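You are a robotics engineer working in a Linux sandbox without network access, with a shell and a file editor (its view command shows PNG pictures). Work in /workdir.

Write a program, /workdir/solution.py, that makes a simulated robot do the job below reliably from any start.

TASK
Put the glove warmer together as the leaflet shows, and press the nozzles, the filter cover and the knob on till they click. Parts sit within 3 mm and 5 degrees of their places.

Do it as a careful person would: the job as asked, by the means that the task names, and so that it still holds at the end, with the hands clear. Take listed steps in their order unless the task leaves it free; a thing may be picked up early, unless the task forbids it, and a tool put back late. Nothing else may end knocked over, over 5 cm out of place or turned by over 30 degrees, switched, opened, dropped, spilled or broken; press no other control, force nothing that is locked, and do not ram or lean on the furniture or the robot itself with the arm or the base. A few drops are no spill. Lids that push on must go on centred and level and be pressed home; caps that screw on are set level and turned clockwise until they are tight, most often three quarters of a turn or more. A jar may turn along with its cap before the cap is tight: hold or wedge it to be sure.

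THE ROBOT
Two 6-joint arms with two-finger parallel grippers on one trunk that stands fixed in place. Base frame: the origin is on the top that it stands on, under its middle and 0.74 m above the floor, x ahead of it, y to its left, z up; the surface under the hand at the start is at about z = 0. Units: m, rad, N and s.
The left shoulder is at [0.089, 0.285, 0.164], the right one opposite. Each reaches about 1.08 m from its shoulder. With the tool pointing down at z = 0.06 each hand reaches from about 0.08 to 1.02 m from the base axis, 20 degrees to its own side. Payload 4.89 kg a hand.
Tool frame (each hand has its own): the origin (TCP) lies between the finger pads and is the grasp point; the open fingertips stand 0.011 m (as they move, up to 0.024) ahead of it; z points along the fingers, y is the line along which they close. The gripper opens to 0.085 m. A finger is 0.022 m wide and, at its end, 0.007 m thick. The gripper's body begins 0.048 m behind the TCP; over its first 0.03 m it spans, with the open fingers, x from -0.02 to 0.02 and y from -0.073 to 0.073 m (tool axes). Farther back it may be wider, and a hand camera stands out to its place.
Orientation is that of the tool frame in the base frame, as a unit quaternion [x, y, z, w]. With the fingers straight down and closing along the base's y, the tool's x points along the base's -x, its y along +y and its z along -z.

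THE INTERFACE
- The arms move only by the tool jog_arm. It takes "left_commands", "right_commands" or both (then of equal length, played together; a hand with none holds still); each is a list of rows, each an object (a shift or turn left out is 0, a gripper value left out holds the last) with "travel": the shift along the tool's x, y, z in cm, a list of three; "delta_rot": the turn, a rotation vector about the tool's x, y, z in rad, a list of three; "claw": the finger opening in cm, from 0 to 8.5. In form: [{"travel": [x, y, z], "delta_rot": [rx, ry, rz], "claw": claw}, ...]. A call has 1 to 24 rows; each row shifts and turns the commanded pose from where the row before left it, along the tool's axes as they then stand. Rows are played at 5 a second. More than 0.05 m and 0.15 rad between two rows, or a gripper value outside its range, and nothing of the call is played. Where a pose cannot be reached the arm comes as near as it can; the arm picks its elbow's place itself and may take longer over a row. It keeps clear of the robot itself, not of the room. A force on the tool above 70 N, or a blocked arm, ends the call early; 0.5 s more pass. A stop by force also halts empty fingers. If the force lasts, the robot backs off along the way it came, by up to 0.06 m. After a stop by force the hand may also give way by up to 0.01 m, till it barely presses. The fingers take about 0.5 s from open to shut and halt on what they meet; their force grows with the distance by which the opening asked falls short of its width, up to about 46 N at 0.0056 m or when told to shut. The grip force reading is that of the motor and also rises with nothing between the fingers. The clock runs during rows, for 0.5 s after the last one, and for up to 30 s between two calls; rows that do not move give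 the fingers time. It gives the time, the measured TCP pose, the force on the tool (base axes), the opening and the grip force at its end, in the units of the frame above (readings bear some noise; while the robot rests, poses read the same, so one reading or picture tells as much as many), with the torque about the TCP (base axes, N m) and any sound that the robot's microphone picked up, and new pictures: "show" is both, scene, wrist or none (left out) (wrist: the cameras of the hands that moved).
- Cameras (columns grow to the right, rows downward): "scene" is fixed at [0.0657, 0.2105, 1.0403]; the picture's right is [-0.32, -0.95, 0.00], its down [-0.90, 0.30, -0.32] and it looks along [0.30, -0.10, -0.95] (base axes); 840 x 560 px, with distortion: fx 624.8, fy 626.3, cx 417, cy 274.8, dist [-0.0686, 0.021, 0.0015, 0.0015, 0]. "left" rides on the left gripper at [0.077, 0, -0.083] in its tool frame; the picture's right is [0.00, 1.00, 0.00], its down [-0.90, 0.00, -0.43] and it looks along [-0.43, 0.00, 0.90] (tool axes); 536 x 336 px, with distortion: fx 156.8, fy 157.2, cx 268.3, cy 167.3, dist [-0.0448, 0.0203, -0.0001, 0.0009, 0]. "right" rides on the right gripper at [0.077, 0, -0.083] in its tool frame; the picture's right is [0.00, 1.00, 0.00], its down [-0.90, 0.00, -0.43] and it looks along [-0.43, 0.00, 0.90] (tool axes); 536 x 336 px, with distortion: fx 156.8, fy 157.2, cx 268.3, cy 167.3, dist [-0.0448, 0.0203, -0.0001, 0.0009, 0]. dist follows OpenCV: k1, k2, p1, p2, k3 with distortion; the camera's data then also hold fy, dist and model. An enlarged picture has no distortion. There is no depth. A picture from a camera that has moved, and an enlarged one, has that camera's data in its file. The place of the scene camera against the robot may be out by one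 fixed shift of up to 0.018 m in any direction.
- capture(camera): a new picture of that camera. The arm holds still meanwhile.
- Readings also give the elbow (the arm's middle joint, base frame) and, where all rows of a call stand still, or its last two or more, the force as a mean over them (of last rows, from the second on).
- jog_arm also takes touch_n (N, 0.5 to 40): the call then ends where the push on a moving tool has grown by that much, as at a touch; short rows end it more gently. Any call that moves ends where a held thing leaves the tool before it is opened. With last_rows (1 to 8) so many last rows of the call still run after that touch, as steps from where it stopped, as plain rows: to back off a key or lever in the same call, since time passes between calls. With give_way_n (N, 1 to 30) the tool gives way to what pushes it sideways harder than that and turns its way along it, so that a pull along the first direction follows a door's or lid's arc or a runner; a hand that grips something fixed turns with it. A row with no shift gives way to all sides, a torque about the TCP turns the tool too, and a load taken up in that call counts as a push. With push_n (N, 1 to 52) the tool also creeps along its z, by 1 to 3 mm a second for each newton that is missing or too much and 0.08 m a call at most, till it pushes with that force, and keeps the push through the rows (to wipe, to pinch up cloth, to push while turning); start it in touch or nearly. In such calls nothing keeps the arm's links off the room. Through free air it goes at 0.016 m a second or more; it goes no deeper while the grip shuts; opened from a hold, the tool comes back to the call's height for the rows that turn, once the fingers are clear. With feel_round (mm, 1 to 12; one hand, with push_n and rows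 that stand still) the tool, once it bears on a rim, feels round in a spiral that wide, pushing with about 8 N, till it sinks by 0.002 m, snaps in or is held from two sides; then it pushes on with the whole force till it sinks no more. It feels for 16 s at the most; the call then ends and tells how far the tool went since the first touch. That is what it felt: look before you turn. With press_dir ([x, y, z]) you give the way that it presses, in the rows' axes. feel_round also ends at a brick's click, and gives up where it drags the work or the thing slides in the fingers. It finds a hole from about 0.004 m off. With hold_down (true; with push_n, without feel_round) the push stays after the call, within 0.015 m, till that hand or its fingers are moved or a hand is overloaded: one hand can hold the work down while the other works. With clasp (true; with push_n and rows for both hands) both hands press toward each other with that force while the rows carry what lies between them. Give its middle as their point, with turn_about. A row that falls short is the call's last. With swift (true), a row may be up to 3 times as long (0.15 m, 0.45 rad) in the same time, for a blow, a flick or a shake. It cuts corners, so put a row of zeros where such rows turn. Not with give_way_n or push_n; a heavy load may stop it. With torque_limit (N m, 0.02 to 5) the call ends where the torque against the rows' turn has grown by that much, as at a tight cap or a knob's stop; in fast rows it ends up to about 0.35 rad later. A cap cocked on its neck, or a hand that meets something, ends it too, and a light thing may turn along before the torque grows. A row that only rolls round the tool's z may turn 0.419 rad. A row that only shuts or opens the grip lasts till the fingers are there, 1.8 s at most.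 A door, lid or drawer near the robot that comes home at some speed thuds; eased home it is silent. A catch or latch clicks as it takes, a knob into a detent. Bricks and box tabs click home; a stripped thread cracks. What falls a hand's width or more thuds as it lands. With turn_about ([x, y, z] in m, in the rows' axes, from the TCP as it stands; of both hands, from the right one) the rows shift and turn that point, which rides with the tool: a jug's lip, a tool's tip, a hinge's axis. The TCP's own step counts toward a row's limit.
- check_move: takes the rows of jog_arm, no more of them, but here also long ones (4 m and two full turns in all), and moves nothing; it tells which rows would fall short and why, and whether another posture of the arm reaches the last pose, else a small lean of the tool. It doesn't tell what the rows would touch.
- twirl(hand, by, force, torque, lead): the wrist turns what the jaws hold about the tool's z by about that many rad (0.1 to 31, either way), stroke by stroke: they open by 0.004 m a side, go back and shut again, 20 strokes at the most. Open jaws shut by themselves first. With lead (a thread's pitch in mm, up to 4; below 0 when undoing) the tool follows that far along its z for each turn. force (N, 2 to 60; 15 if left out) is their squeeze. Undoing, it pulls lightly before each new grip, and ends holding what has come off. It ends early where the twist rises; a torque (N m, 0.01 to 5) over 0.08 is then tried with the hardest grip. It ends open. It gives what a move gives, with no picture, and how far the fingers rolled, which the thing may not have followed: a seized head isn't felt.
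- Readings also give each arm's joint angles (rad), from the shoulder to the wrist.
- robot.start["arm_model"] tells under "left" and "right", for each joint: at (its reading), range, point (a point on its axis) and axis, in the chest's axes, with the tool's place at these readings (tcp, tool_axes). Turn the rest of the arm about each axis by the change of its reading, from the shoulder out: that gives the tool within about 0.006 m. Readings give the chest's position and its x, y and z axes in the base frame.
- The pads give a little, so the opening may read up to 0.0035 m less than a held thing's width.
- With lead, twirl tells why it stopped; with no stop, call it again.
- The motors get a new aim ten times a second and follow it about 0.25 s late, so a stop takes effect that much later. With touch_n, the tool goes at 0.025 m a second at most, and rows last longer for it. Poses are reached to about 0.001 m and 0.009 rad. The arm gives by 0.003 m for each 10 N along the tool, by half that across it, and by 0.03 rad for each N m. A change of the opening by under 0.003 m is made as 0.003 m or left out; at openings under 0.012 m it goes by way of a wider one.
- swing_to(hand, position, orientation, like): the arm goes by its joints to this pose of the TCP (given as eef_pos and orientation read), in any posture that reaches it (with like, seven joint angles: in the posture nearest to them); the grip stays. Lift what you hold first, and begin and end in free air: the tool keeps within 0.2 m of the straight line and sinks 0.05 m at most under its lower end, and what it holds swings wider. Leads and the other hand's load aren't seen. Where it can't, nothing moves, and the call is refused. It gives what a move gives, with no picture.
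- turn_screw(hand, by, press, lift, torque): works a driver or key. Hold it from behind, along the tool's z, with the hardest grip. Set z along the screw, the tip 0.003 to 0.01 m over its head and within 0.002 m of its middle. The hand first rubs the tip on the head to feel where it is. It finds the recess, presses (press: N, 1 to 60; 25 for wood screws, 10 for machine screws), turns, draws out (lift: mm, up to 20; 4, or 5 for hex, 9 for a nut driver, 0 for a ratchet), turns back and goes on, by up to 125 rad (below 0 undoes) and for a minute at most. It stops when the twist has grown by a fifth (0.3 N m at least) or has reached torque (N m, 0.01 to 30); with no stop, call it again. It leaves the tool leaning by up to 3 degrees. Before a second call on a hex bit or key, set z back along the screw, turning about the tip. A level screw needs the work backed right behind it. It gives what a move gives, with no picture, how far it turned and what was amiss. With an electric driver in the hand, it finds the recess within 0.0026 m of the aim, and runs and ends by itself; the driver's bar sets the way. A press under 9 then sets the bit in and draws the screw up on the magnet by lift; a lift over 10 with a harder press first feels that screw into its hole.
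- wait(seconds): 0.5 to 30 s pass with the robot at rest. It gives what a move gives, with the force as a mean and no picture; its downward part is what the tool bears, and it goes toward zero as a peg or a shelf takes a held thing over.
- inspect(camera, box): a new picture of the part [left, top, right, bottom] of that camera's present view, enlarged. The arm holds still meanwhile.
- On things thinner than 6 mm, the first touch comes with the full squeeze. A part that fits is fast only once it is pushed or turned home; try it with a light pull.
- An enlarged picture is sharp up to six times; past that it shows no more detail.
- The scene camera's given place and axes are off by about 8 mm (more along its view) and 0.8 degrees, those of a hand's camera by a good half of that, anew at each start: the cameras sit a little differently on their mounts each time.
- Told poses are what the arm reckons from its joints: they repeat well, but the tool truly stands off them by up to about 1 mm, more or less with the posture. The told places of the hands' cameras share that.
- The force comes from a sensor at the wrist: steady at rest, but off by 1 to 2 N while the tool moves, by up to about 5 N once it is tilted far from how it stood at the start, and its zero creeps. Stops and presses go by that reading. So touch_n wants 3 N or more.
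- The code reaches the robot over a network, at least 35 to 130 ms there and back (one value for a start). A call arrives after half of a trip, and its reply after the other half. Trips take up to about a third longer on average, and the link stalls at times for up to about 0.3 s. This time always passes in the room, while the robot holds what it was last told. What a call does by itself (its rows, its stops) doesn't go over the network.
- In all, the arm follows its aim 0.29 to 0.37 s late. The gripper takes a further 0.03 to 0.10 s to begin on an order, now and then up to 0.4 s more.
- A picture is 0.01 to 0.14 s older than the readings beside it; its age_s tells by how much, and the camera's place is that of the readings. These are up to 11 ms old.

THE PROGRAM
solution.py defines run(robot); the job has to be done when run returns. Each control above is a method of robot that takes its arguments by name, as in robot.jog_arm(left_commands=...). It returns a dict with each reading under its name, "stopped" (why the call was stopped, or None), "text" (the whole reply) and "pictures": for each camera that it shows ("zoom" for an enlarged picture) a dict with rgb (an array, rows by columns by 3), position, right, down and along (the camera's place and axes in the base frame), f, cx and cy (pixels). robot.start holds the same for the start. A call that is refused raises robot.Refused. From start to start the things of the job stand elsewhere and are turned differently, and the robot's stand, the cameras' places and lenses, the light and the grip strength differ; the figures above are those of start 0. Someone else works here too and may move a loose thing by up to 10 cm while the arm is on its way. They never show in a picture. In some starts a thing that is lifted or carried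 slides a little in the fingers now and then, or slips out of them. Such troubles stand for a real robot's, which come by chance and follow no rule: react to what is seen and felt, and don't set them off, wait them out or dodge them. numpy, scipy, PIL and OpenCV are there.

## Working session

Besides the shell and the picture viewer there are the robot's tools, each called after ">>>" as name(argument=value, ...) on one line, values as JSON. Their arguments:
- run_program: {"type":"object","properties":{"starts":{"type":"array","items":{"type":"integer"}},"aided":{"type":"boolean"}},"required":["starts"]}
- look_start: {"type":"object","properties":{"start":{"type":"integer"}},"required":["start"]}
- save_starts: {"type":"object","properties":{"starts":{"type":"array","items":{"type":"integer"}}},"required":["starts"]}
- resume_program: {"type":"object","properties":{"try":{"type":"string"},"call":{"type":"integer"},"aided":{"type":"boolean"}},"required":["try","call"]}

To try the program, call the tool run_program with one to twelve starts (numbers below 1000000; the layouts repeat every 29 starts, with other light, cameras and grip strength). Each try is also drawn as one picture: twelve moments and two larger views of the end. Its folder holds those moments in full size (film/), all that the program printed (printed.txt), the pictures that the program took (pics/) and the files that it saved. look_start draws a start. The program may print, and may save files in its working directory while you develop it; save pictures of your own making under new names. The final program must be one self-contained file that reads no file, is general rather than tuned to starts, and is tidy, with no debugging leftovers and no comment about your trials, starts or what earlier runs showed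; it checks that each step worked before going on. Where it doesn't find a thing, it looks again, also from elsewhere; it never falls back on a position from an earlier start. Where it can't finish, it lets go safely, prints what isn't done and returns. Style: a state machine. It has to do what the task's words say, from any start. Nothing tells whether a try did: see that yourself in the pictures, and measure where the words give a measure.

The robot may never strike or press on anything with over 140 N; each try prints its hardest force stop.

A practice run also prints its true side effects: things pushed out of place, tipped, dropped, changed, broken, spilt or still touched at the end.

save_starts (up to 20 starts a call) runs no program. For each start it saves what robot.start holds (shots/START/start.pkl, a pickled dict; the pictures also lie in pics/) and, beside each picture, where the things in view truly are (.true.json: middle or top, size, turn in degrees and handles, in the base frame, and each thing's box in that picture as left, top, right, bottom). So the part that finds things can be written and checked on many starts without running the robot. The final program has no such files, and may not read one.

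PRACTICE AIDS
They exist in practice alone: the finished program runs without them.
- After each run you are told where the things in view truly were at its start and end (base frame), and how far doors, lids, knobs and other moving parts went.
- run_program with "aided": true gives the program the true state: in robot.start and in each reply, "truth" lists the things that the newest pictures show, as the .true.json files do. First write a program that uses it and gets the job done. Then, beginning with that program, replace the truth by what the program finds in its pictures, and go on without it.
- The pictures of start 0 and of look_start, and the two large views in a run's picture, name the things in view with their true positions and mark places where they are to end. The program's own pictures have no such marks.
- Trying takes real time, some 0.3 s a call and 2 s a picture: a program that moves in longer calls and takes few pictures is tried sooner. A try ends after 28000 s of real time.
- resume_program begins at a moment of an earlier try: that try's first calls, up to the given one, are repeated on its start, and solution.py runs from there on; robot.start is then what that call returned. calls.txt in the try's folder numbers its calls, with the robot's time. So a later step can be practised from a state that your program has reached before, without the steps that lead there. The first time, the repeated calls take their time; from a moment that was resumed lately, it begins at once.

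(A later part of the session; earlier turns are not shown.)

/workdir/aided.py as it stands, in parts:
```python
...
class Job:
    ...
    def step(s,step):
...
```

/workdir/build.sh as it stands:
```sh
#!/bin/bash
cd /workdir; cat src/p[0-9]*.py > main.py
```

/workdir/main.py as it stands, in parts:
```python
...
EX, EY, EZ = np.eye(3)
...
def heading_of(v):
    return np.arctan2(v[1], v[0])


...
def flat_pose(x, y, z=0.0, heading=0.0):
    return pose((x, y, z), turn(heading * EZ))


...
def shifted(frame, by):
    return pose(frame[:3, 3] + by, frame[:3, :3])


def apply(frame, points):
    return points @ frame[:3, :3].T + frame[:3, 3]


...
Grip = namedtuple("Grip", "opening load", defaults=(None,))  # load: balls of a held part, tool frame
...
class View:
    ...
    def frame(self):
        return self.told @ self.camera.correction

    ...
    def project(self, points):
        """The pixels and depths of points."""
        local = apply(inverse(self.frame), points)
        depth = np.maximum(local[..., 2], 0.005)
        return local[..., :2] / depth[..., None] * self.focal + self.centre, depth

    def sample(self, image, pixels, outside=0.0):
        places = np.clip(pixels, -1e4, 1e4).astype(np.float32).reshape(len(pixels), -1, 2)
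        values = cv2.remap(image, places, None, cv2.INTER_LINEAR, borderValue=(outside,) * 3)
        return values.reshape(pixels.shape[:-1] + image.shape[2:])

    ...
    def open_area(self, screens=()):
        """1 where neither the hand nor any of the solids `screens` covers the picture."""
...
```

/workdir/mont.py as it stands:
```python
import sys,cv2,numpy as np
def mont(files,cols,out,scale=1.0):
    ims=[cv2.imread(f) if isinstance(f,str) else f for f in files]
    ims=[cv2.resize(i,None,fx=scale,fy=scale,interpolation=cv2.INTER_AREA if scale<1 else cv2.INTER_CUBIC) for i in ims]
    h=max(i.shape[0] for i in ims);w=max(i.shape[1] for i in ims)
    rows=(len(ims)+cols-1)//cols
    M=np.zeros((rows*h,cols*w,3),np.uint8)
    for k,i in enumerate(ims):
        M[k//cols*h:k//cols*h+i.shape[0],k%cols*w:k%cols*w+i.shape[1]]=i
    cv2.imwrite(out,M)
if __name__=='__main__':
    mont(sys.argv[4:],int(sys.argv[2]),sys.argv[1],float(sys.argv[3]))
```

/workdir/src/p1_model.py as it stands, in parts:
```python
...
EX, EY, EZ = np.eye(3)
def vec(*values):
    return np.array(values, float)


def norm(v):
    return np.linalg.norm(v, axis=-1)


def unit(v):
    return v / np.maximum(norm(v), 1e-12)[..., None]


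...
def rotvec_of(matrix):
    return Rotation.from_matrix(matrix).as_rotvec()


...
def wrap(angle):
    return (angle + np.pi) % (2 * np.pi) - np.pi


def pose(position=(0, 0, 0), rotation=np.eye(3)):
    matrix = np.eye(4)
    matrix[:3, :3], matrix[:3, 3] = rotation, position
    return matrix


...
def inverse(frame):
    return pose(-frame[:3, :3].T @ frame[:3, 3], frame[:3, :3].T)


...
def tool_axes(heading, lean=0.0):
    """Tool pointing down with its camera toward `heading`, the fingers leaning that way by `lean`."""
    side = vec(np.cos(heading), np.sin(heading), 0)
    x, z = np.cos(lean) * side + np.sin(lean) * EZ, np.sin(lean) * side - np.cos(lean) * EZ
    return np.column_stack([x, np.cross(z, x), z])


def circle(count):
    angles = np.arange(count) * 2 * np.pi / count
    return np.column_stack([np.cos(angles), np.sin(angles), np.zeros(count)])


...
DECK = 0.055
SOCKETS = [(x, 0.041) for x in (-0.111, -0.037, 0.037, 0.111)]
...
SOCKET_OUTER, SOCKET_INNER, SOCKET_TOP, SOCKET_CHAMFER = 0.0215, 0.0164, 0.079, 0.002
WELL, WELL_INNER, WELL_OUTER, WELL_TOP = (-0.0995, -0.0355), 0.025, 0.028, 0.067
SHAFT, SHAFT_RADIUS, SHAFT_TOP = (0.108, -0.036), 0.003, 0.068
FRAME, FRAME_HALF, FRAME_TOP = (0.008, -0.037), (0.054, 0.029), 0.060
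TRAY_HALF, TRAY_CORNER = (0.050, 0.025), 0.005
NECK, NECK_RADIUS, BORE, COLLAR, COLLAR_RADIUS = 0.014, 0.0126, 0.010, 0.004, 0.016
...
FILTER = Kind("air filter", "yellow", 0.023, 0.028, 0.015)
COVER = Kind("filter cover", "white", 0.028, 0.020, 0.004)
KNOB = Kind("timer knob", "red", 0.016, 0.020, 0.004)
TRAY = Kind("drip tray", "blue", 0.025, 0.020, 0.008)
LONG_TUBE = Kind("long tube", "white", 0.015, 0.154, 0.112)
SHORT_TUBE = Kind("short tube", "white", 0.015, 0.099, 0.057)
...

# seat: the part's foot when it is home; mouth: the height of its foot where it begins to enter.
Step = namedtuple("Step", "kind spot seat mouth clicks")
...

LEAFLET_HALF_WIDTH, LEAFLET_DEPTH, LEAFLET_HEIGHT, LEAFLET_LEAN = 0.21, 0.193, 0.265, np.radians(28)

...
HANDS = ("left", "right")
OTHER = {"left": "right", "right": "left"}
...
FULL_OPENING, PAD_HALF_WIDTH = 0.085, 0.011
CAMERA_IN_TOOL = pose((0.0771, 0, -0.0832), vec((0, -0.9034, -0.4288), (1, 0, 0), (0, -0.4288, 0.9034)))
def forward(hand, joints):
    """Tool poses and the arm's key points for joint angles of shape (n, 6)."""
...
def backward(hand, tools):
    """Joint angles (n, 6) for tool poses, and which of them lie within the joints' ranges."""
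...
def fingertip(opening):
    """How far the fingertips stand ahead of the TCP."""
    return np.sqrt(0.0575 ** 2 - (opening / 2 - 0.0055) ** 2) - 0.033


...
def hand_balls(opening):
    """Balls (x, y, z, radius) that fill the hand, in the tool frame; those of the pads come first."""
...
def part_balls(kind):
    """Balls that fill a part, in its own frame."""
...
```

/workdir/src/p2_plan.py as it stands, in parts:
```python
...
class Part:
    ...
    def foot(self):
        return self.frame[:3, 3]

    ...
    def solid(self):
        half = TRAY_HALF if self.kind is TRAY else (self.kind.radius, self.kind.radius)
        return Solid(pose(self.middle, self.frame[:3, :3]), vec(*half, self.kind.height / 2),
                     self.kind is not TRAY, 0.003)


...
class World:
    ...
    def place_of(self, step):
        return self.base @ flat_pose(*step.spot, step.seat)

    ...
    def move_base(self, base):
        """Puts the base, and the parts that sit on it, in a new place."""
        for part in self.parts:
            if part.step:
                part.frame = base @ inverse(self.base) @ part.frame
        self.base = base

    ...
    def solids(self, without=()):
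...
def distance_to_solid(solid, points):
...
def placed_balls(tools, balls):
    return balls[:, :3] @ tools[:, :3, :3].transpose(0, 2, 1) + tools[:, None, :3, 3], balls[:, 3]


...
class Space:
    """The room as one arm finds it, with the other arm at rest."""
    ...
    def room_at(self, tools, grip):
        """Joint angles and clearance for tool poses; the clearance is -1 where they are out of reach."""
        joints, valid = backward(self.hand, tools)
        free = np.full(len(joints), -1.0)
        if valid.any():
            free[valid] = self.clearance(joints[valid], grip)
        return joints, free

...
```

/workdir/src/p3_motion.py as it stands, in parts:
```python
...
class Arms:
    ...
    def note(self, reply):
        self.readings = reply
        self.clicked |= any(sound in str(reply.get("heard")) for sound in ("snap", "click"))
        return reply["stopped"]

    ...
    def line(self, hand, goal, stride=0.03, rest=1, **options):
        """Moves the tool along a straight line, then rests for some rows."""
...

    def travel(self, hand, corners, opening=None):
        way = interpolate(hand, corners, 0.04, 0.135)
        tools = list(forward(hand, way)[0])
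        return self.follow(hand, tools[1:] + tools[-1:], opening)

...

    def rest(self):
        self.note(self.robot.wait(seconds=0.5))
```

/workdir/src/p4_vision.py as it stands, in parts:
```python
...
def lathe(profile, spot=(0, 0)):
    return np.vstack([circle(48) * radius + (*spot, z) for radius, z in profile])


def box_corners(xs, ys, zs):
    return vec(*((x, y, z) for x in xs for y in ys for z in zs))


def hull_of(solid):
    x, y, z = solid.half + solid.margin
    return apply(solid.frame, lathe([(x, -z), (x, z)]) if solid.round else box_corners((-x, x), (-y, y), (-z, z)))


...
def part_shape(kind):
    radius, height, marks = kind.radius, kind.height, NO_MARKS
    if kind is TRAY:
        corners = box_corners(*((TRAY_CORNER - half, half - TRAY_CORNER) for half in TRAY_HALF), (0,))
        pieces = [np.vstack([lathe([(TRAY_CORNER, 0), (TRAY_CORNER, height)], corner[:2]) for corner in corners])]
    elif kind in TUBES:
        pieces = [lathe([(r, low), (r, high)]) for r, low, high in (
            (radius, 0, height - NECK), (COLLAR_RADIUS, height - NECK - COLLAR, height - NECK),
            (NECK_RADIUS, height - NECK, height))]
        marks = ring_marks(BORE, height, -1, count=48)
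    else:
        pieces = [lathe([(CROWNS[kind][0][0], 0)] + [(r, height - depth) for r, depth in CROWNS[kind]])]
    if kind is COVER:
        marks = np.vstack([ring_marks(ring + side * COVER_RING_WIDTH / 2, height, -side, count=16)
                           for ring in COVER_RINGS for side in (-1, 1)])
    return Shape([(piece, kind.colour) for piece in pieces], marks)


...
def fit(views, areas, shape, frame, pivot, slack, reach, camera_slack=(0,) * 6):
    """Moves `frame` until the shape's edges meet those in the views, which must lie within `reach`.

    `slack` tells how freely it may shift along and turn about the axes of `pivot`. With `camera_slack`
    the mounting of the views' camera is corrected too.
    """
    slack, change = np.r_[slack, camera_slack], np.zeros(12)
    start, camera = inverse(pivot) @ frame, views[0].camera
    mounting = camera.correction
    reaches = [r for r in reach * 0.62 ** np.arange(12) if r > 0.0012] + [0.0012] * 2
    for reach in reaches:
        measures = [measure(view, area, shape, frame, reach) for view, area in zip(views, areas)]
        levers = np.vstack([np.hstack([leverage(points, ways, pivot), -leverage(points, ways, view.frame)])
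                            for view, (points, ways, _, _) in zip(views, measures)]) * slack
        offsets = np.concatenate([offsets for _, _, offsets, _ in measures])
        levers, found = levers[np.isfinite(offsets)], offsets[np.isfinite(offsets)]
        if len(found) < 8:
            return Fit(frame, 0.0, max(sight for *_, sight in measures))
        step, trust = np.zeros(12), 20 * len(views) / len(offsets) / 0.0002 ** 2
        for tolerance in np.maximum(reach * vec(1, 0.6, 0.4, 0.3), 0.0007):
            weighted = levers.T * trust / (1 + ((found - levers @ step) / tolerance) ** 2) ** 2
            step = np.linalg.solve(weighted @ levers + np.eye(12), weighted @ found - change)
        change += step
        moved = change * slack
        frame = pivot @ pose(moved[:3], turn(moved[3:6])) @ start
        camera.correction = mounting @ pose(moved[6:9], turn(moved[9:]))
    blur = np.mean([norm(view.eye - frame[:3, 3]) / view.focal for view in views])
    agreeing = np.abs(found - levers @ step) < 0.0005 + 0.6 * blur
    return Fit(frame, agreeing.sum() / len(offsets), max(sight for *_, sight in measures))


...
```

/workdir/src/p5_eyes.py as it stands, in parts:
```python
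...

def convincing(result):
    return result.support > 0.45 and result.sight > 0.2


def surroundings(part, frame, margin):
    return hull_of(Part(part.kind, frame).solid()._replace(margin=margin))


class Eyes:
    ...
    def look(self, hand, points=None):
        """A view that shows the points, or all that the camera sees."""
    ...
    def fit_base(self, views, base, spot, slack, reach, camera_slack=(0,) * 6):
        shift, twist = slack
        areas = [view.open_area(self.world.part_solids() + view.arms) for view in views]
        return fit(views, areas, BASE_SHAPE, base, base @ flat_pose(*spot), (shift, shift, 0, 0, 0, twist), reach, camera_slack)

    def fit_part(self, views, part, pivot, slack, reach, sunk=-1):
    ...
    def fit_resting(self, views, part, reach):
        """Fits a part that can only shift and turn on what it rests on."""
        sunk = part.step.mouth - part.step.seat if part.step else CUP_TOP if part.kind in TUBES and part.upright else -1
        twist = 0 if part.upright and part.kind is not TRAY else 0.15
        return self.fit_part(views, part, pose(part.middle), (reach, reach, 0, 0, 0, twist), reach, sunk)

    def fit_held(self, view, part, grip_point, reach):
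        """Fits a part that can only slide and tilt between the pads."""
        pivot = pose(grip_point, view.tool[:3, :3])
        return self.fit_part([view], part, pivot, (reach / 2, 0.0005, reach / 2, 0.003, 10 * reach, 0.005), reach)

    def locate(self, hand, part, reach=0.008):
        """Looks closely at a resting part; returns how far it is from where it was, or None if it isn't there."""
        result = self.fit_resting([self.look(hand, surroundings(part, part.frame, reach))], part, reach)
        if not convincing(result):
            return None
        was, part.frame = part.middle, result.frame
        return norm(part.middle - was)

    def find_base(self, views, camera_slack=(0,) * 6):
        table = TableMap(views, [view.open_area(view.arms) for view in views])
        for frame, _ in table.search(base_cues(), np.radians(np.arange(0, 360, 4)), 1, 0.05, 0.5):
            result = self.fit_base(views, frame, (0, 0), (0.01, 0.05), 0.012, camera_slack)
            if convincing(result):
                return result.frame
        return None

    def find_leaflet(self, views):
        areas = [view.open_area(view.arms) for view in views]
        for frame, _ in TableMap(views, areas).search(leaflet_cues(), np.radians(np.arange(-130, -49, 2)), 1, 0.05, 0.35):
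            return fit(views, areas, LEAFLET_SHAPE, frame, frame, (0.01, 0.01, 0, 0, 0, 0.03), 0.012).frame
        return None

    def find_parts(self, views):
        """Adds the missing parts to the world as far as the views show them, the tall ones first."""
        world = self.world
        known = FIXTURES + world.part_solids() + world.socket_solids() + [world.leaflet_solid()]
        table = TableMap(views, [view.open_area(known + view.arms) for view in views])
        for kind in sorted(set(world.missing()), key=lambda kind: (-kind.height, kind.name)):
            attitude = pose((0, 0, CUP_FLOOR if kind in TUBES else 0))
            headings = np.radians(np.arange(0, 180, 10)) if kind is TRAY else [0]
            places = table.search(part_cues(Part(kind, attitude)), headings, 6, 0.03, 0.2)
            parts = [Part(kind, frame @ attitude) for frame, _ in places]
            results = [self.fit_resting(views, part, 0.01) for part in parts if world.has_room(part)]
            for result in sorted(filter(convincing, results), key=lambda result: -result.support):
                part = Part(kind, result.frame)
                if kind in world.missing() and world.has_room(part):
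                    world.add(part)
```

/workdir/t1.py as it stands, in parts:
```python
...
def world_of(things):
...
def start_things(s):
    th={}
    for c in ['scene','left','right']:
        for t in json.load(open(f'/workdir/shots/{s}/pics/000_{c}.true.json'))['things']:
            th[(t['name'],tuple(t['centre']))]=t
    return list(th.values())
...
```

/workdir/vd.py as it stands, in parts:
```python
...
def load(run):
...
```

View /workdir/w/a.png

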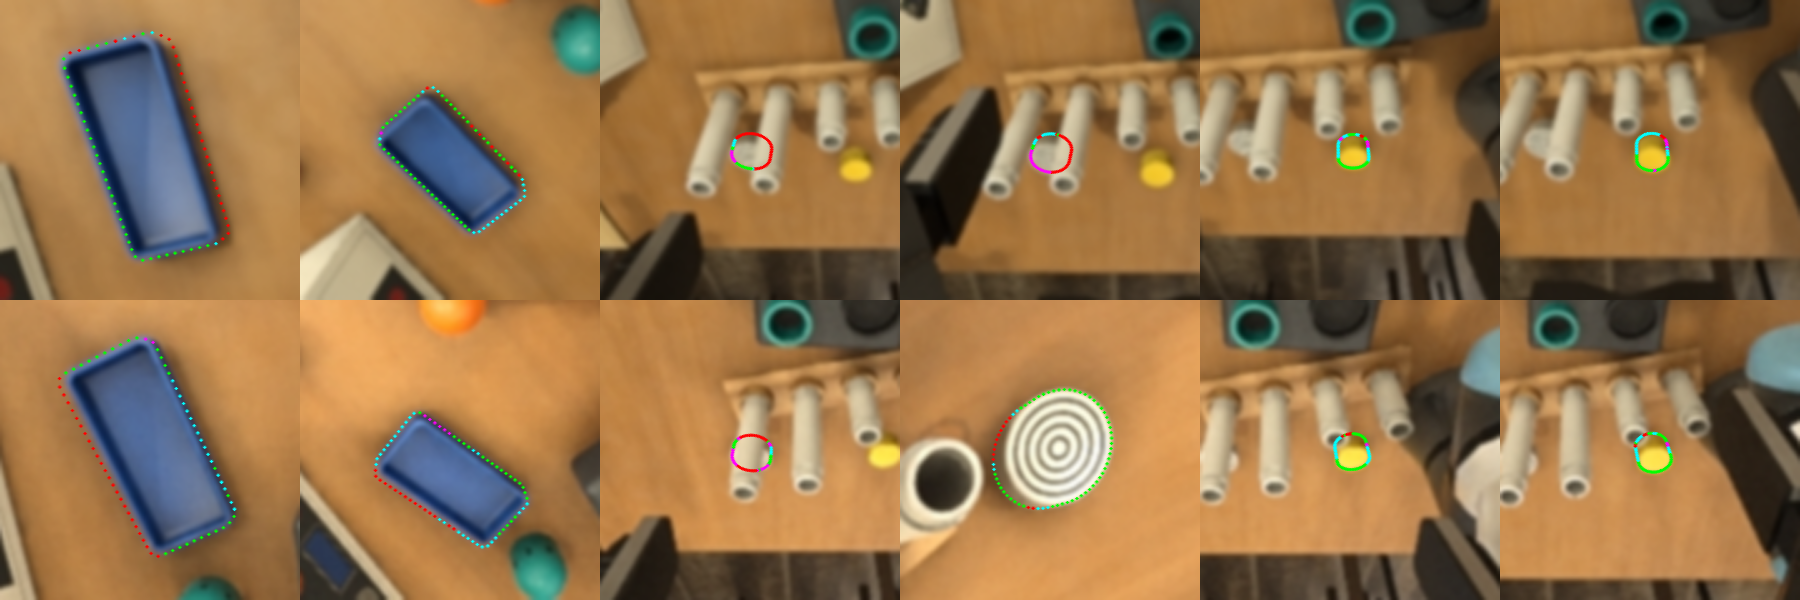

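```bash
cd /workdir; cat > an13.py <<'E'
from vd import *
ims=[]
def rect(v,frame,hx,hy,res=.0003):
    P=np.stack(np.meshgrid(np.arange(-hx,hx,res),-np.arange(-hy,hy,res),[0.]),-1)[:,:,0]
    im=v.sample(v.rgb,v.project(apply(frame,P))[0]); im=np.ascontiguousarray((255*(im[...,::-1]/255)**.7).astype('u1'))
    cv2.rectangle(im,(int((hx-.05)/res),int((hy-.025)/res)),(int((hx+.05)/res),int((hy+.025)/res)),(0,0,255),1); return im
for r in ('014_start8','014_start27'):
    S,c=load(r); w=world_of([t for s in S for t in s['truth']])
    U=[s['view'] for s in S if s['tag']=='base' and s['hand']=='right']
    f=fit(U,[u.open_area() for u in U],BASE_SHAPE,w.base,w.base,(.0005,.0005,0,0,0,.003),.012,(.005,)*3+(.01,)*3)
    p=[p for p in w.parts if p.kind is TRAY][0]
    print([t for s in S for t in s['truth'] if t['name']=='drip tray'][0])
    for s in S:
        if s['tag']=='drip tray': ims+=[rect(s['view'],shifted(p.frame,z*EZ),.062,.04) for z in (.02,0)]
    for u in U[0],U[2]:
        im=rect(u,f.frame@flat_pose(*FRAME,FRAME_TOP),.062,.04); ims.append(im)
mont(ims,4,'w/a.png',1)
E
python an13.py; grep -h -A1 "drip tray" runs/013*/printed.txt | grep gap
```

```text
{'name': 'drip tray', 'centre': [0.43, -0.075, 0.01], 'size': [0.1, 0.05, 0.02], 'yaw': -88.0, 'tilt': 0, 'foot_top_z': [0.0, 0.02]}
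{'name': 'drip tray', 'centre': [0.407, -0.049, 0.01], 'size': [0.1, 0.05, 0.02], 'yaw': -78.0, 'tilt': 0, 'foot_top_z': [0.0, 0.02]}
  gap 0.05 42.6 [-0.29  0.44  1.68]
  gap 0.0499 40.4 [ 0.3  -0.18  0.48]
  gap 0.05 42.0 [-0.82 -0.28  2.11]
  gap 0.05 48.4 [-0.23  0.14  1.04]
  gap 0.05 41.9 [ 1.46 -0.76  0.36]
```

View /workdir/w/a.png

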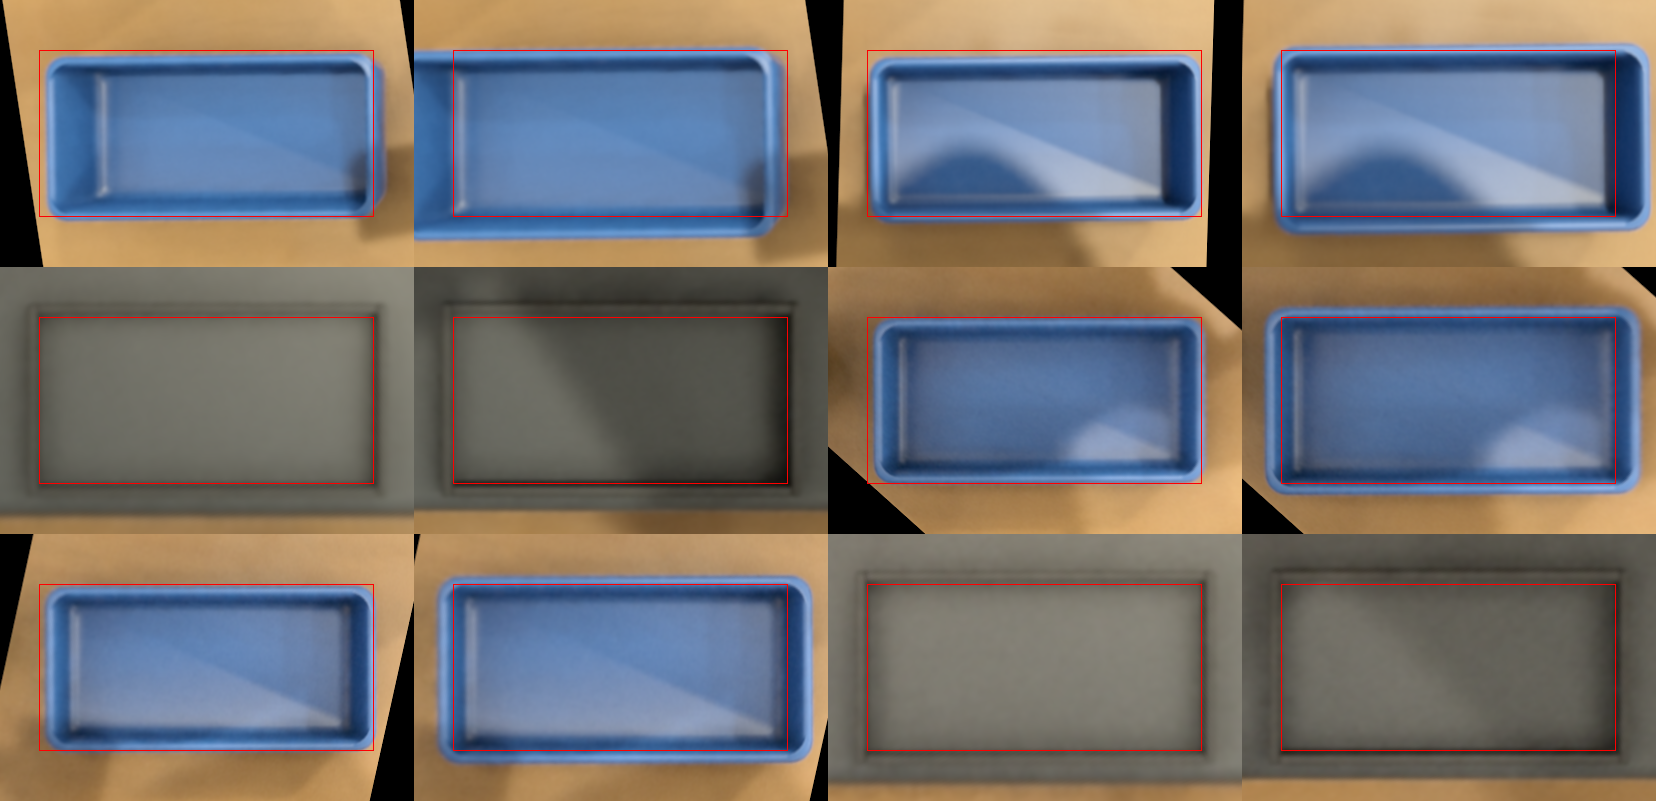

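```bash
cd /workdir; df -h . | tail -1; python - <<'E'
def sub(path,a,b,cnt=1):
    s=open(path).read(); assert a in s,(path,a); open(path,'w').write(s.replace(a,b,cnt))
p='src/p4_vision.py'
sub(p,'''        pieces = [np.vstack([lathe([(TRAY_CORNER, 0), (TRAY_CORNER, height)], corner[:2]) for corner in corners])]''',
'''        wall = [(TRAY_CORNER, 0), (TRAY_CORNER, height - 0.001), (TRAY_CORNER - 0.0008, height)]
        pieces = [np.vstack([lathe(wall, corner[:2]) for corner in corners])]''')
sub(p,'''    blur = np.mean([norm(view.eye - frame[:3, 3]) / view.focal for view in views])
    agreeing = np.abs(found - levers @ step) < 0.0005 + 0.6 * blur''','''    agreeing = np.abs(found - levers @ step) < 0.0005 + 0.6 * blur''')
sub(p,'''    mounting = camera.correction
''','''    mounting = camera.correction
    blur = np.mean([norm(view.eye - frame[:3, 3]) / view.focal for view in views])
''')
sub(p,'0.4, 0.3), 0.0007):','0.4, 0.3), 0.0005 + 1.5 * blur):')
p='src/p1_model.py'
s=open(p).read()
i=s.index('# seat: the part'); j=s.index('LEAFLET_HALF_WIDTH,')
s=s[:i]+'''# Heights of the part's foot. seat: when it is home; mouth: where it begins to enter;
# proud: the most that it stands over its seat once it has entered.
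Step = namedtuple("Step", "kind spot seat mouth proud clicks")
STEPS = (
    Step(FILTER, WELL, DECK, WELL_TOP, 0.005, False),
    Step(COVER, WELL, WELL_TOP + 0.002, DECK + FILTER.height, 0.006, True),
    Step(KNOB, SHAFT, DECK + 0.002, SHAFT_TOP, 0.005, True),
    Step(TRAY, FRAME, DECK, FRAME_TOP, 0.0025, False),
    *(Step(LONG_TUBE, SOCKETS[i], DECK, SOCKET_TOP, 0.006, False) for i in (2, 1)),
    *(Step(SHORT_TUBE, SOCKETS[i], DECK, SOCKET_TOP, 0.006, False) for i in (3, 0)),
    *(Step(nozzle, SOCKETS[i], DECK + tube.height - NECK, DECK + tube.height, 0.0115, True)
      for nozzle, tube, sockets in zip(NOZZLES, TUBES, ((1, 2), (0, 3))) for i in sockets),
)

'''+s[j:]
open(p,'w').write(s)

p='src/p3_motion.py'
sub(p,'''    def travel(''','''    def settle(self, hand, goal):
        """Takes out what a move has fallen short of its goal."""
        for _ in range(3):
            miss = inverse(goal) @ self.tool(hand)
            if norm(miss[:3, 3]) < 0.0003 and norm(rotvec_of(miss[:3, :3])) < 0.003:
                break
            self.aim[hand] = self.tool(hand)
            self.line(hand, goal, rest=2)
        self.aim[hand] = self.tool(hand)

    def travel(''')
sub(p,'''    def rest(self):''','''    def swing(self, hand, joints):
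        """Goes to a posture by the joints, which also turns a wrist over."""
        tool = forward(hand, joints)[0][0]
        self.note(self.robot.swing_to(hand=hand, position=tool[:3, 3].tolist(), like=np.insert(joints, 2, 0).tolist(),
                                      orientation=Rotation.from_matrix(tool[:3, :3]).as_quat().tolist()))
        self.aim[hand] = self.tool(hand)

    def rest(self):''')

p='src/p5_eyes.py'
sub(p,'''def convincing(result):
    return result.support > 0.45 and result.sight > 0.2


def surroundings(part, frame, margin):
    return hull_of(Part(part.kind, frame).solid()._replace(margin=margin))
''','''def convincing(result, sight=0.2):
    return result.support > 0.45 and result.sight > sight


def surroundings(part, margin):
    return hull_of(part.solid()._replace(margin=margin))


def landmarks(base, spot):
    """Points round the sockets and the dial next to a spot on the base."""
    features = [(socket, SOCKET_TOP) for socket in SOCKETS] + [(SHAFT, DECK)]
    away = norm(vec(*(feature for feature, _ in features)) - spot)
    near = [feature for feature, distance in zip(features, away) if distance < 1.4 * away.min() + 0.001]
    return apply(base, np.vstack([circle(12) * 0.03 + (*centre, z) for centre, z in near]))
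''')
s=open(p).read()
i=s.index('    def fit_held'); j=s.index('    def find_base')
s=s[:i]+'''    def locate(self, hand, part, reach=0.008):
        """Looks closely at a resting part; returns how far it is from where it was, or None if it isn't there."""
        result = self.fit_resting([self.look(hand, surroundings(part, reach))], part, reach)
        if not convincing(result):
            return None
        was, part.frame = part.middle, result.frame
        return norm(part.middle - was)

    def locate_held(self, hand, part):
        """Looks how a part lies between the pads, where it can only slide and tilt; False if it isn't there."""
        view = self.look(hand, surroundings(part, 0.008))
        pivot, results = view.tool @ pose((0, 0, fingertip(2 * part.kind.radius) - 0.008)), []
        for reach, give in ((0.003, 0.001), (0.008, 0.004), (0.018, 0.01)):
            results.append(self.fit_part([view], part, pivot, (give, 0.0005, give, 0.003, 15 * give, 0.005), reach))
            if results[-1].support > 0.75:
                break
        result = max(results, key=lambda result: result.support)
        if convincing(result):
            part.frame = result.frame
        return convincing(result)

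    def locate_place(self, hand, step):
        """Where the foot of the part in this hand has to go, or None if the base isn't where it was."""
        world = self.world
        if step.kind in NOZZLES:
            tube = next(part for part in world.parts if part.step and part.kind in TUBES and part.step.spot == step.spot)
            neck = tube.foot + (tube.kind.height - NECK) * tube.axis
            view = self.look(hand, neck + box_corners(*[(-0.025, 0.025)] * 3))
            result = self.fit_part([view], tube, pose(neck), (0.002, 0.002, 0, 0, 0, 0), 0.005, tube.kind.height - 0.04)
            if not convincing(result):
                return None
            tube.frame = result.frame
            return shifted(tube.frame, (tube.kind.height - NECK) * EZ)
        view = self.look(hand, landmarks(world.base, step.spot))
        result = self.fit_base([view], world.base, step.spot, (0.002, 0.003), 0.005)
        if not convincing(result, 0.04):
            return None
        world.move_base(result.frame)
        return world.place_of(step)

'''+s[j:]
open(p,'w').write(s)
E
cat > src/p6_choose.py <<'E'


# ---------------------------------------------------------------------------------------------
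# Choosing grips and viewpoints
# ---------------------------------------------------------------------------------------------
PARK = {hand: backward(hand, pose(place, tool_axes(np.pi)))[0][0]
        for hand, place in zip(HANDS, ((0.7, 0.42, 0.42), (0.45, -0.5, 0.35)))}
HEADINGS = np.radians(np.arange(0, 360, 10))
LEANS = np.radians((0, 10, -10, 20, -20, 30, -30, 40, -40, 50, 60, 70))
AMPLE = 0.012  # more clearance than this makes a grip no better
PICK_PLAY, PUT_PLAY = 0.018, 0.010  # how much wider than the part the fingers open
# pick, put: the tool in the frame of the part and in that of its place. Without a step the part is set aside.
Move = namedtuple("Move", "cost hand part step place pick put")


def grasp_of(kind, heading, lean):
    """The tool in a part's frame, with the part's axis running across the pads."""
    axes = tool_axes(heading, lean)
    inset = min(PAD_HALF_WIDTH / max(abs(np.tan(lean)), 1e-6), 0.012)
    height = kind.reach + inset * np.cos(lean) + PAD_HALF_WIDTH * abs(np.sin(lean))
    return pose(height * EZ - (fingertip(2 * kind.radius) - inset) * axes[:, 2], axes)


def lifted(tools, by):
    result = np.array(tools)
    result[..., 2, 3] += by
    return result


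def clear_above(tools, part):
    """The tools raised till the fingers are over the part, and over all that is low and loose."""
    fingertips = placed_balls(tools.reshape(-1, 4, 4), hand_balls(2 * part.kind.radius)[:4])[0][..., 2].min(1)
    return lifted(tools, np.squeeze(max(surroundings(part, 0.018)[:, 2].max(), 0.078) - fingertips))


def lookout(tool, step):
    """The pose, above and behind the one that seats a part, from which the camera sees the place."""
    rise = 0.03 + (step.mouth - step.seat if step else 0)
    back = (0.025 + 0.045 * max(tool[2, 0], 0)) * unit(tool[:3, 0] * (1, 1, 0))
    return shifted(tool, rise * EZ - back)


def grip_on(kind, held):
    balls = part_balls(kind)
    return Grip(2 * kind.radius, np.column_stack([apply(held, balls[:, :3]), balls[:, 3]]))


class Planner:
    def __init__(self, world):
        self.world = world
        self.shunned = {hand: [] for hand in HANDS}  # postures at which something went wrong

    def space(self, hand, without=(), floor=0.0):
        return Space(hand, self.world.solids(without), PARK[OTHER[hand]], floor)

    def stroke_costs(self, space, lows, highs, opening):
        """The postures at the lower ends of straight strokes, and how poor each stroke is (inf if blocked)."""
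        joints, free = space.room_at(lows, Grip(opening))
        for share in (1, 0.65, 0.3):
            open_ones = free > -0.002
            between = lows + share * (highs - lows)
            free[open_ones] = np.minimum(free[open_ones], space.room_at(between[open_ones], Grip(opening))[1])
        costs = np.where(free > -0.002, 100 * np.maximum(AMPLE - free, 0) + 0.1 * np.abs(joints[:, 5]), np.inf)
        for shunned in self.shunned[space.hand]:
            costs += 2 * np.exp(-(norm(joints - shunned) / 0.5) ** 2)
        return joints, costs

    def put_costs(self, space, kind, step, place, grasps):
        puts = place @ grasps
        joints, costs = self.stroke_costs(space, puts, clear_above(puts, Part(kind, place)), 2 * kind.radius + PUT_PLAY)
        lookouts = np.array([lookout(put, step) for put in puts])
        costs[space.room_at(lookouts, grip_on(kind, inverse(grasps[0])))[1] < 0.003] = np.inf
        if step and kind not in NOZZLES:
            marks = landmarks(self.world.base, step.spot)
            costs += [0.8 * (apply(inverse(tool), marks)[:, 0] < -0.005).mean() for tool in lookouts]
        return joints, costs

    def move_to(self, part, step, place, without=()):
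        """The best way to bring a part to a place, or None."""
        kind, best = part.kind, None
        spaces = [self.space(hand, [part, *without]) for hand in HANDS]
        for lean in LEANS:
            handicap = abs(lean) * (1.5 if step and step.clicks else 0.7)
            if best and best.cost < handicap + 0.4:
                break
            grasps = np.array([grasp_of(kind, heading, lean) for heading in ((0, np.pi) if kind is TRAY else HEADINGS)])
            picks = part.frame @ grasps
            for space in spaces:
                here, pick_costs = self.stroke_costs(space, picks, clear_above(picks, part), 2 * kind.radius + PICK_PLAY)
                if np.isinf(pick_costs).all():
                    continue
                there, put_costs = self.put_costs(space, kind, step, place, grasps)
                costs = handicap + pick_costs[:, None] + put_costs + 0.15 * np.abs(here[:, None] - there).sum(2)
                i, j = np.unravel_index(costs.argmin(), costs.shape)
                if costs[i, j] < (best.cost if best else np.inf):
                    best = Move(costs[i, j], space.hand, part, step, place, grasps[i], grasps[j])
        return best

    def free_places(self, part):
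        """Empty places on the table, the nearest first."""
        spots = box_corners(np.arange(0.22, 0.56, 0.04), np.arange(-0.3, 0.56, 0.04), (0.03,))
        room = np.min([distance_to_solid(solid, spots) for solid in self.world.solids()], 0)
        spots = spots[room > part.solid().half[0] + 0.05]
        return [flat_pose(x, y) for x, y, _ in spots[np.argsort(norm(spots - part.foot))]]

    def move_aside(self, part):
        return next(filter(None, (self.move_to(part, None, place) for place in self.free_places(part)[:18:3])), None)

    def move_for(self, step):
        """The move that does a step or, where there is none, one that makes room for it."""
        place, loose = self.world.place_of(step), [part for part in self.world.parts if not part.step]
        fitting = [part for part in loose if part.kind is step.kind]
        moves = list(filter(None, (self.move_to(part, step, place) for part in fitting)))
        if moves:
            return min(moves, key=lambda move: move.cost)
        for part in fitting:
            for other in sorted(loose, key=lambda other: norm(other.middle - part.middle))[1:4]:
                move = self.move_to(part, step, place, [other]) and self.move_aside(other)
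                if move:
                    return move
        return next(filter(None, map(self.move_aside, fitting)), None)

    def viewpoint(self, hand, target, distance, heading, lean, floor):
        """A clear posture, as near as may be to the heading and lean, that has the target ahead of the camera."""
        choices = box_corners(HEADINGS, np.radians(np.arange(-20, 61, 10)), (0,))[:, :2]
        tools = [pose(target - axes @ (distance * EZ + CAMERA_IN_TOOL[:3, 3]), axes)
                 for axes in (tool_axes(*choice) for choice in choices)]
        joints, free = self.space(hand, floor=floor).room_at(tools, Grip(FULL_OPENING))
        costs = 0.5 * np.abs(wrap(choices[:, 0] - np.radians(heading))) + np.abs(choices[:, 1] - np.radians(lean))
        return joints[np.where(free > 0.015, costs, np.inf).argmin()] if free.max() > 0.015 else None
E
./build.sh; cat > t4.py <<'E'
from t1 import *
import sys
def full(s):
    w=world_of(start_things(s))
    if w.leaflet is None: w.leaflet=flat_pose(.47,.15,0,-np.pi/2)
    return w
for s in map(int,sys.argv[1:]):
    w=full(s); P=Planner(w); out=''; t=time.time()
    for st in STEPS:
        if not any(p.kind is st.kind and not p.step for p in w.parts): out+=' --'; w.parts.append(Part(st.kind,w.place_of(st),st)); continue
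        for n in range(3):
            m=P.move_for(st)
            if m is None: out+=f' NONE({st.kind.name})'; w.parts.remove([p for p in w.parts if p.kind is st.kind and not p.step][0]); w.parts.append(Part(st.kind,w.place_of(st),st)); break
            out+=f' {m.hand[0]}{np.degrees(np.arcsin(m.pick[2,0])):.0f}/{m.cost:.1f}'+('' if m.step else f'[aside {m.part.kind.name} {m.place[:2,3].round(2)}]')
            m.part.frame=m.place; m.part.step=m.step
            if m.step: break
    print(s,out,round(time.time()-t,1),flush=True)
E
(python t4.py $(seq 0 14) > w/o1.txt &  python t4.py $(seq 15 28) > w/o2.txt; wait); cat w/o1.txt w/o2.txt
```

```text
/dev/vda        252G  2.1G   80G   3% /
0  l40/1.9 l10/1.7 r0/1.4 r0/1.1[aside teal nozzle [ 0.38 -0.22]] l10/1.6 l0/0.2 l0/0.3 l0/0.4 l20/0.9 l0/0.8 r0/0.8 r0/1.6 l0/1.4 12.2
1  l20/1.5 l10/1.7 r0/1.5 l20/1.6 l0/0.2 l0/0.2 l10/0.7 l20/1.0 l0/0.8 l0/0.8 l10/1.7 -- 8.1
2  l40/2.1 l-10/1.9 r0/1.4 l10/1.6 l0/0.2 l0/0.3 l10/0.8 l20/1.1 l0/0.9 -- l10/1.7 l10/1.3 8.7
3  l-30/1.8 l-10/1.7 r0/1.5 l10/1.6 l0/0.2 l0/0.3 l10/0.7 l20/1.0 l0/0.8 r0/0.8 l10/1.6 l0/1.3 9.8
4  l30/1.6 l10/1.7 r0/1.4 l10/1.6 l0/0.2 l0/0.2 l10/0.7 l20/1.1 l0/0.9 r0/0.8 l10/1.7 l10/1.4 9.7
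5  l40/2.5 l10/1.7 r0/1.5 l-10/1.7 l0/0.2 l0/0.3 l-20/1.0 l40/1.7 l0/0.8 l0/1.0 l10/1.6 l0/1.3 10.5
6  -- l10/1.7 r0/1.5 l10/1.5 l0/0.2 l0/0.2 l10/0.8 l30/1.2 l0/0.9 l0/0.8 l10/1.7 r10/1.6 9.4
7  l-30/1.7 l10/1.7 r0/1.5 l0/1.6 l0/0.2 l0/0.3 l10/0.7 l-20/1.1 l0/0.9 r0/0.8 r0/1.6 r10/1.7 9.9
8  l20/1.5 l10/1.9 r0/1.4 l0/1.6 l0/0.2 l0/0.2 l0/0.3 l20/0.9 l0/0.9 l0/0.8 l10/1.7 r10/1.7 8.9
9  l-40/1.9 l0/1.4 r0/1.5 l-10/1.8 l0/0.2 l0/0.3 l10/0.7 l-20/1.2 l0/0.8 l0/0.8 r0/1.6 r0/1.7 10.7
10  l40/1.8 l10/1.8 r0/1.4 l50/2.7 l0/0.2 l0/0.2 l10/0.7 l20/1.0 l0/0.9 -- l10/1.7 -- 6.2
11  l10/1.4 l0/1.5 r0/1.4 l0/1.5 l0/0.2 l0/0.2 l0/0.4 l10/0.8 l0/0.8 l0/0.9 r20/1.7 r10/1.6 9.9
12  l10/1.5 l0/1.6 r0/1.5 l10/1.5 l0/0.2 l0/0.2 l10/0.7 l20/1.0 l0/0.9 -- l10/1.7 -- 7.1
13  -- l10/1.7 r0/1.5 l20/1.6 l0/0.2 l0/0.2 l10/0.7 l-20/1.0 l0/0.8 r10/1.3 r10/1.6 r20/1.9 8.5
14  l10/1.4 l0/1.5 l0/1.4 l0/1.6 l0/0.2 l0/0.3 l10/0.7 l-20/1.1 l0/0.9 l0/0.8 r0/1.4 l10/1.4 10.0
15  l-30/1.7 l-10/1.8 r10/1.8 l10/1.6 l0/0.2 l0/0.3 l10/0.9 l40/1.5 l0/0.9 r0/0.8 l10/1.7 r-10/1.4 10.0
16  l30/1.6 l10/1.8 r0/1.4 l0/1.5 l0/0.2 l0/0.2 l10/0.8 l30/1.2 l0/0.9 r0/0.8 l10/1.7 l0/1.4 10.3
17  l-20/1.5 l0/1.4 r0/1.5 NONE(drip tray) l0/0.2 l0/0.3 l10/0.7 l20/1.0 l0/0.9 r-10/1.3 r0/1.5 r10/1.7 11.1
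18  -- l-10/1.8 r0/1.5 l-10/2.5 l0/0.2 l0/0.2 l0/0.3 l10/0.8 l0/0.9 r0/0.8 l10/1.7 r0/1.7 8.9
19  l30/1.7 l0/1.6 r0/1.5 l10/2.6 l0/0.2 l0/0.3 l-20/1.0 l50/1.8 l0/0.9 r0/0.8 l10/1.8 -- 7.3
20  l40/1.8 l10/1.7 r0/1.4 l0/1.6 l0/0.2 l0/0.2 l0/0.3 l10/0.7 l0/0.9 r0/0.9 l20/2.0 r-10/1.4 8.8
21  l50/2.2 l0/1.5 r0/1.5 l-10/1.9 l0/0.2 l0/0.2 l10/0.8 l30/1.2 l0/0.8 l0/0.9 l10/1.6 -- 7.6
22  l-30/1.8 l-10/1.8 r0/1.4 l0/1.7 l0/0.2 l0/0.3 l10/0.8 l30/1.2 l0/0.8 r0/0.8 l10/1.6 l0/1.3 10.2
23  l10/1.4 l0/1.6 r0/1.4 l0/1.5 l0/0.2 l0/0.2 l10/0.7 -- l0/0.9 r0/0.8 l10/1.7 r10/1.6 8.2
24  l30/1.6 l10/1.7 r0/1.4 l10/1.5 l0/0.2 l0/0.2 l10/0.8 l30/1.2 l0/0.9 r0/0.8 l10/1.8 l0/1.3 10.2
25  l40/1.9 l-10/1.8 r0/1.5 l10/1.6 l0/0.2 l0/0.3 l10/0.7 l20/0.9 l0/0.8 r0/0.8 l10/1.6 r10/1.7 9.0
26  l20/1.5 l10/1.7 r0/1.4 l30/1.8 l0/0.2 l0/0.2 l10/0.7 l20/1.0 l0/0.9 l0/0.8 l10/1.7 -- 7.5
27  l70/4.3 l-20/2.2 r0/1.4 l10/1.6 l-10/0.4 l-10/0.5 l20/1.0 l40/1.5 l0/0.8 l0/0.8 l20/1.8 -- 7.4
28  l50/2.2 l0/1.5 l0/1.5 l10/2.2 l0/0.2 l0/0.3 l20/1.0 l40/1.5 l0/0.8 l0/0.8 l10/1.6 -- 8.0
```

```bash
cd /workdir; cat > t5.py <<'E'
from t1 import *
for s in (17,10,18,19,28):
    w=world_of(start_things(s)); P=Planner(w); p=[p for p in w.parts if p.kind is TRAY][0]
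    print(s,(inverse(w.leaflet)@p.frame)[:2,3].round(3),np.degrees(heading_of((inverse(w.leaflet)@p.frame)[:3,0])).round(),(inverse(w.base)@p.frame)[:2,3].round(3))
    for hand in HANDS:
      sp=P.space(hand,[p])
      for dx in (0,-.025,.025):
        print(hand,dx,[[int(max(-99,1000*sp.room_at([p.frame@shifted(grasp_of(TRAY,h,l),dx*EX)],Grip(.068))[1][0])) for l in np.radians((-40,-20,0,20,40,60))] for h in (0,np.pi)])
    if s==17: 
        T=(p.frame@grasp_of(TRAY,0,0))[None]; b,r=placed_balls(T,hand_balls(.068))
        for so in w.solids([p]):
            d=distance_to_solid(so,b[0])-r
            if d.min()<.01: print(so.half,d.min(),hand_balls(.068)[d.argmin()])
        im=cv2.imread(f'shots/{s}/pics/000_scene.png'); cv2.imwrite('w/a.png',im)
E
python t5.py | head -18
```

```text
Traceback (most recent call last):
  File "/workdir/t5.py", line 4, in <module>
    print(s,(inverse(w.leaflet)@p.frame)[:2,3].round(3),np.degrees(heading_of((inverse(w.leaflet)@p.frame)[:3,0])).round(),(inverse(w.base)@p.frame)[:2,3].round(3))
             ~~~~~~~^^^^^^^^^^^
  File "/workdir/main.py", line 57, in inverse
    return pose(-frame[:3, :3].T @ frame[:3, 3], frame[:3, :3].T)
                 ~~~~~^^^^^^^^
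TypeError: 'NoneType' object is not subscriptable
```

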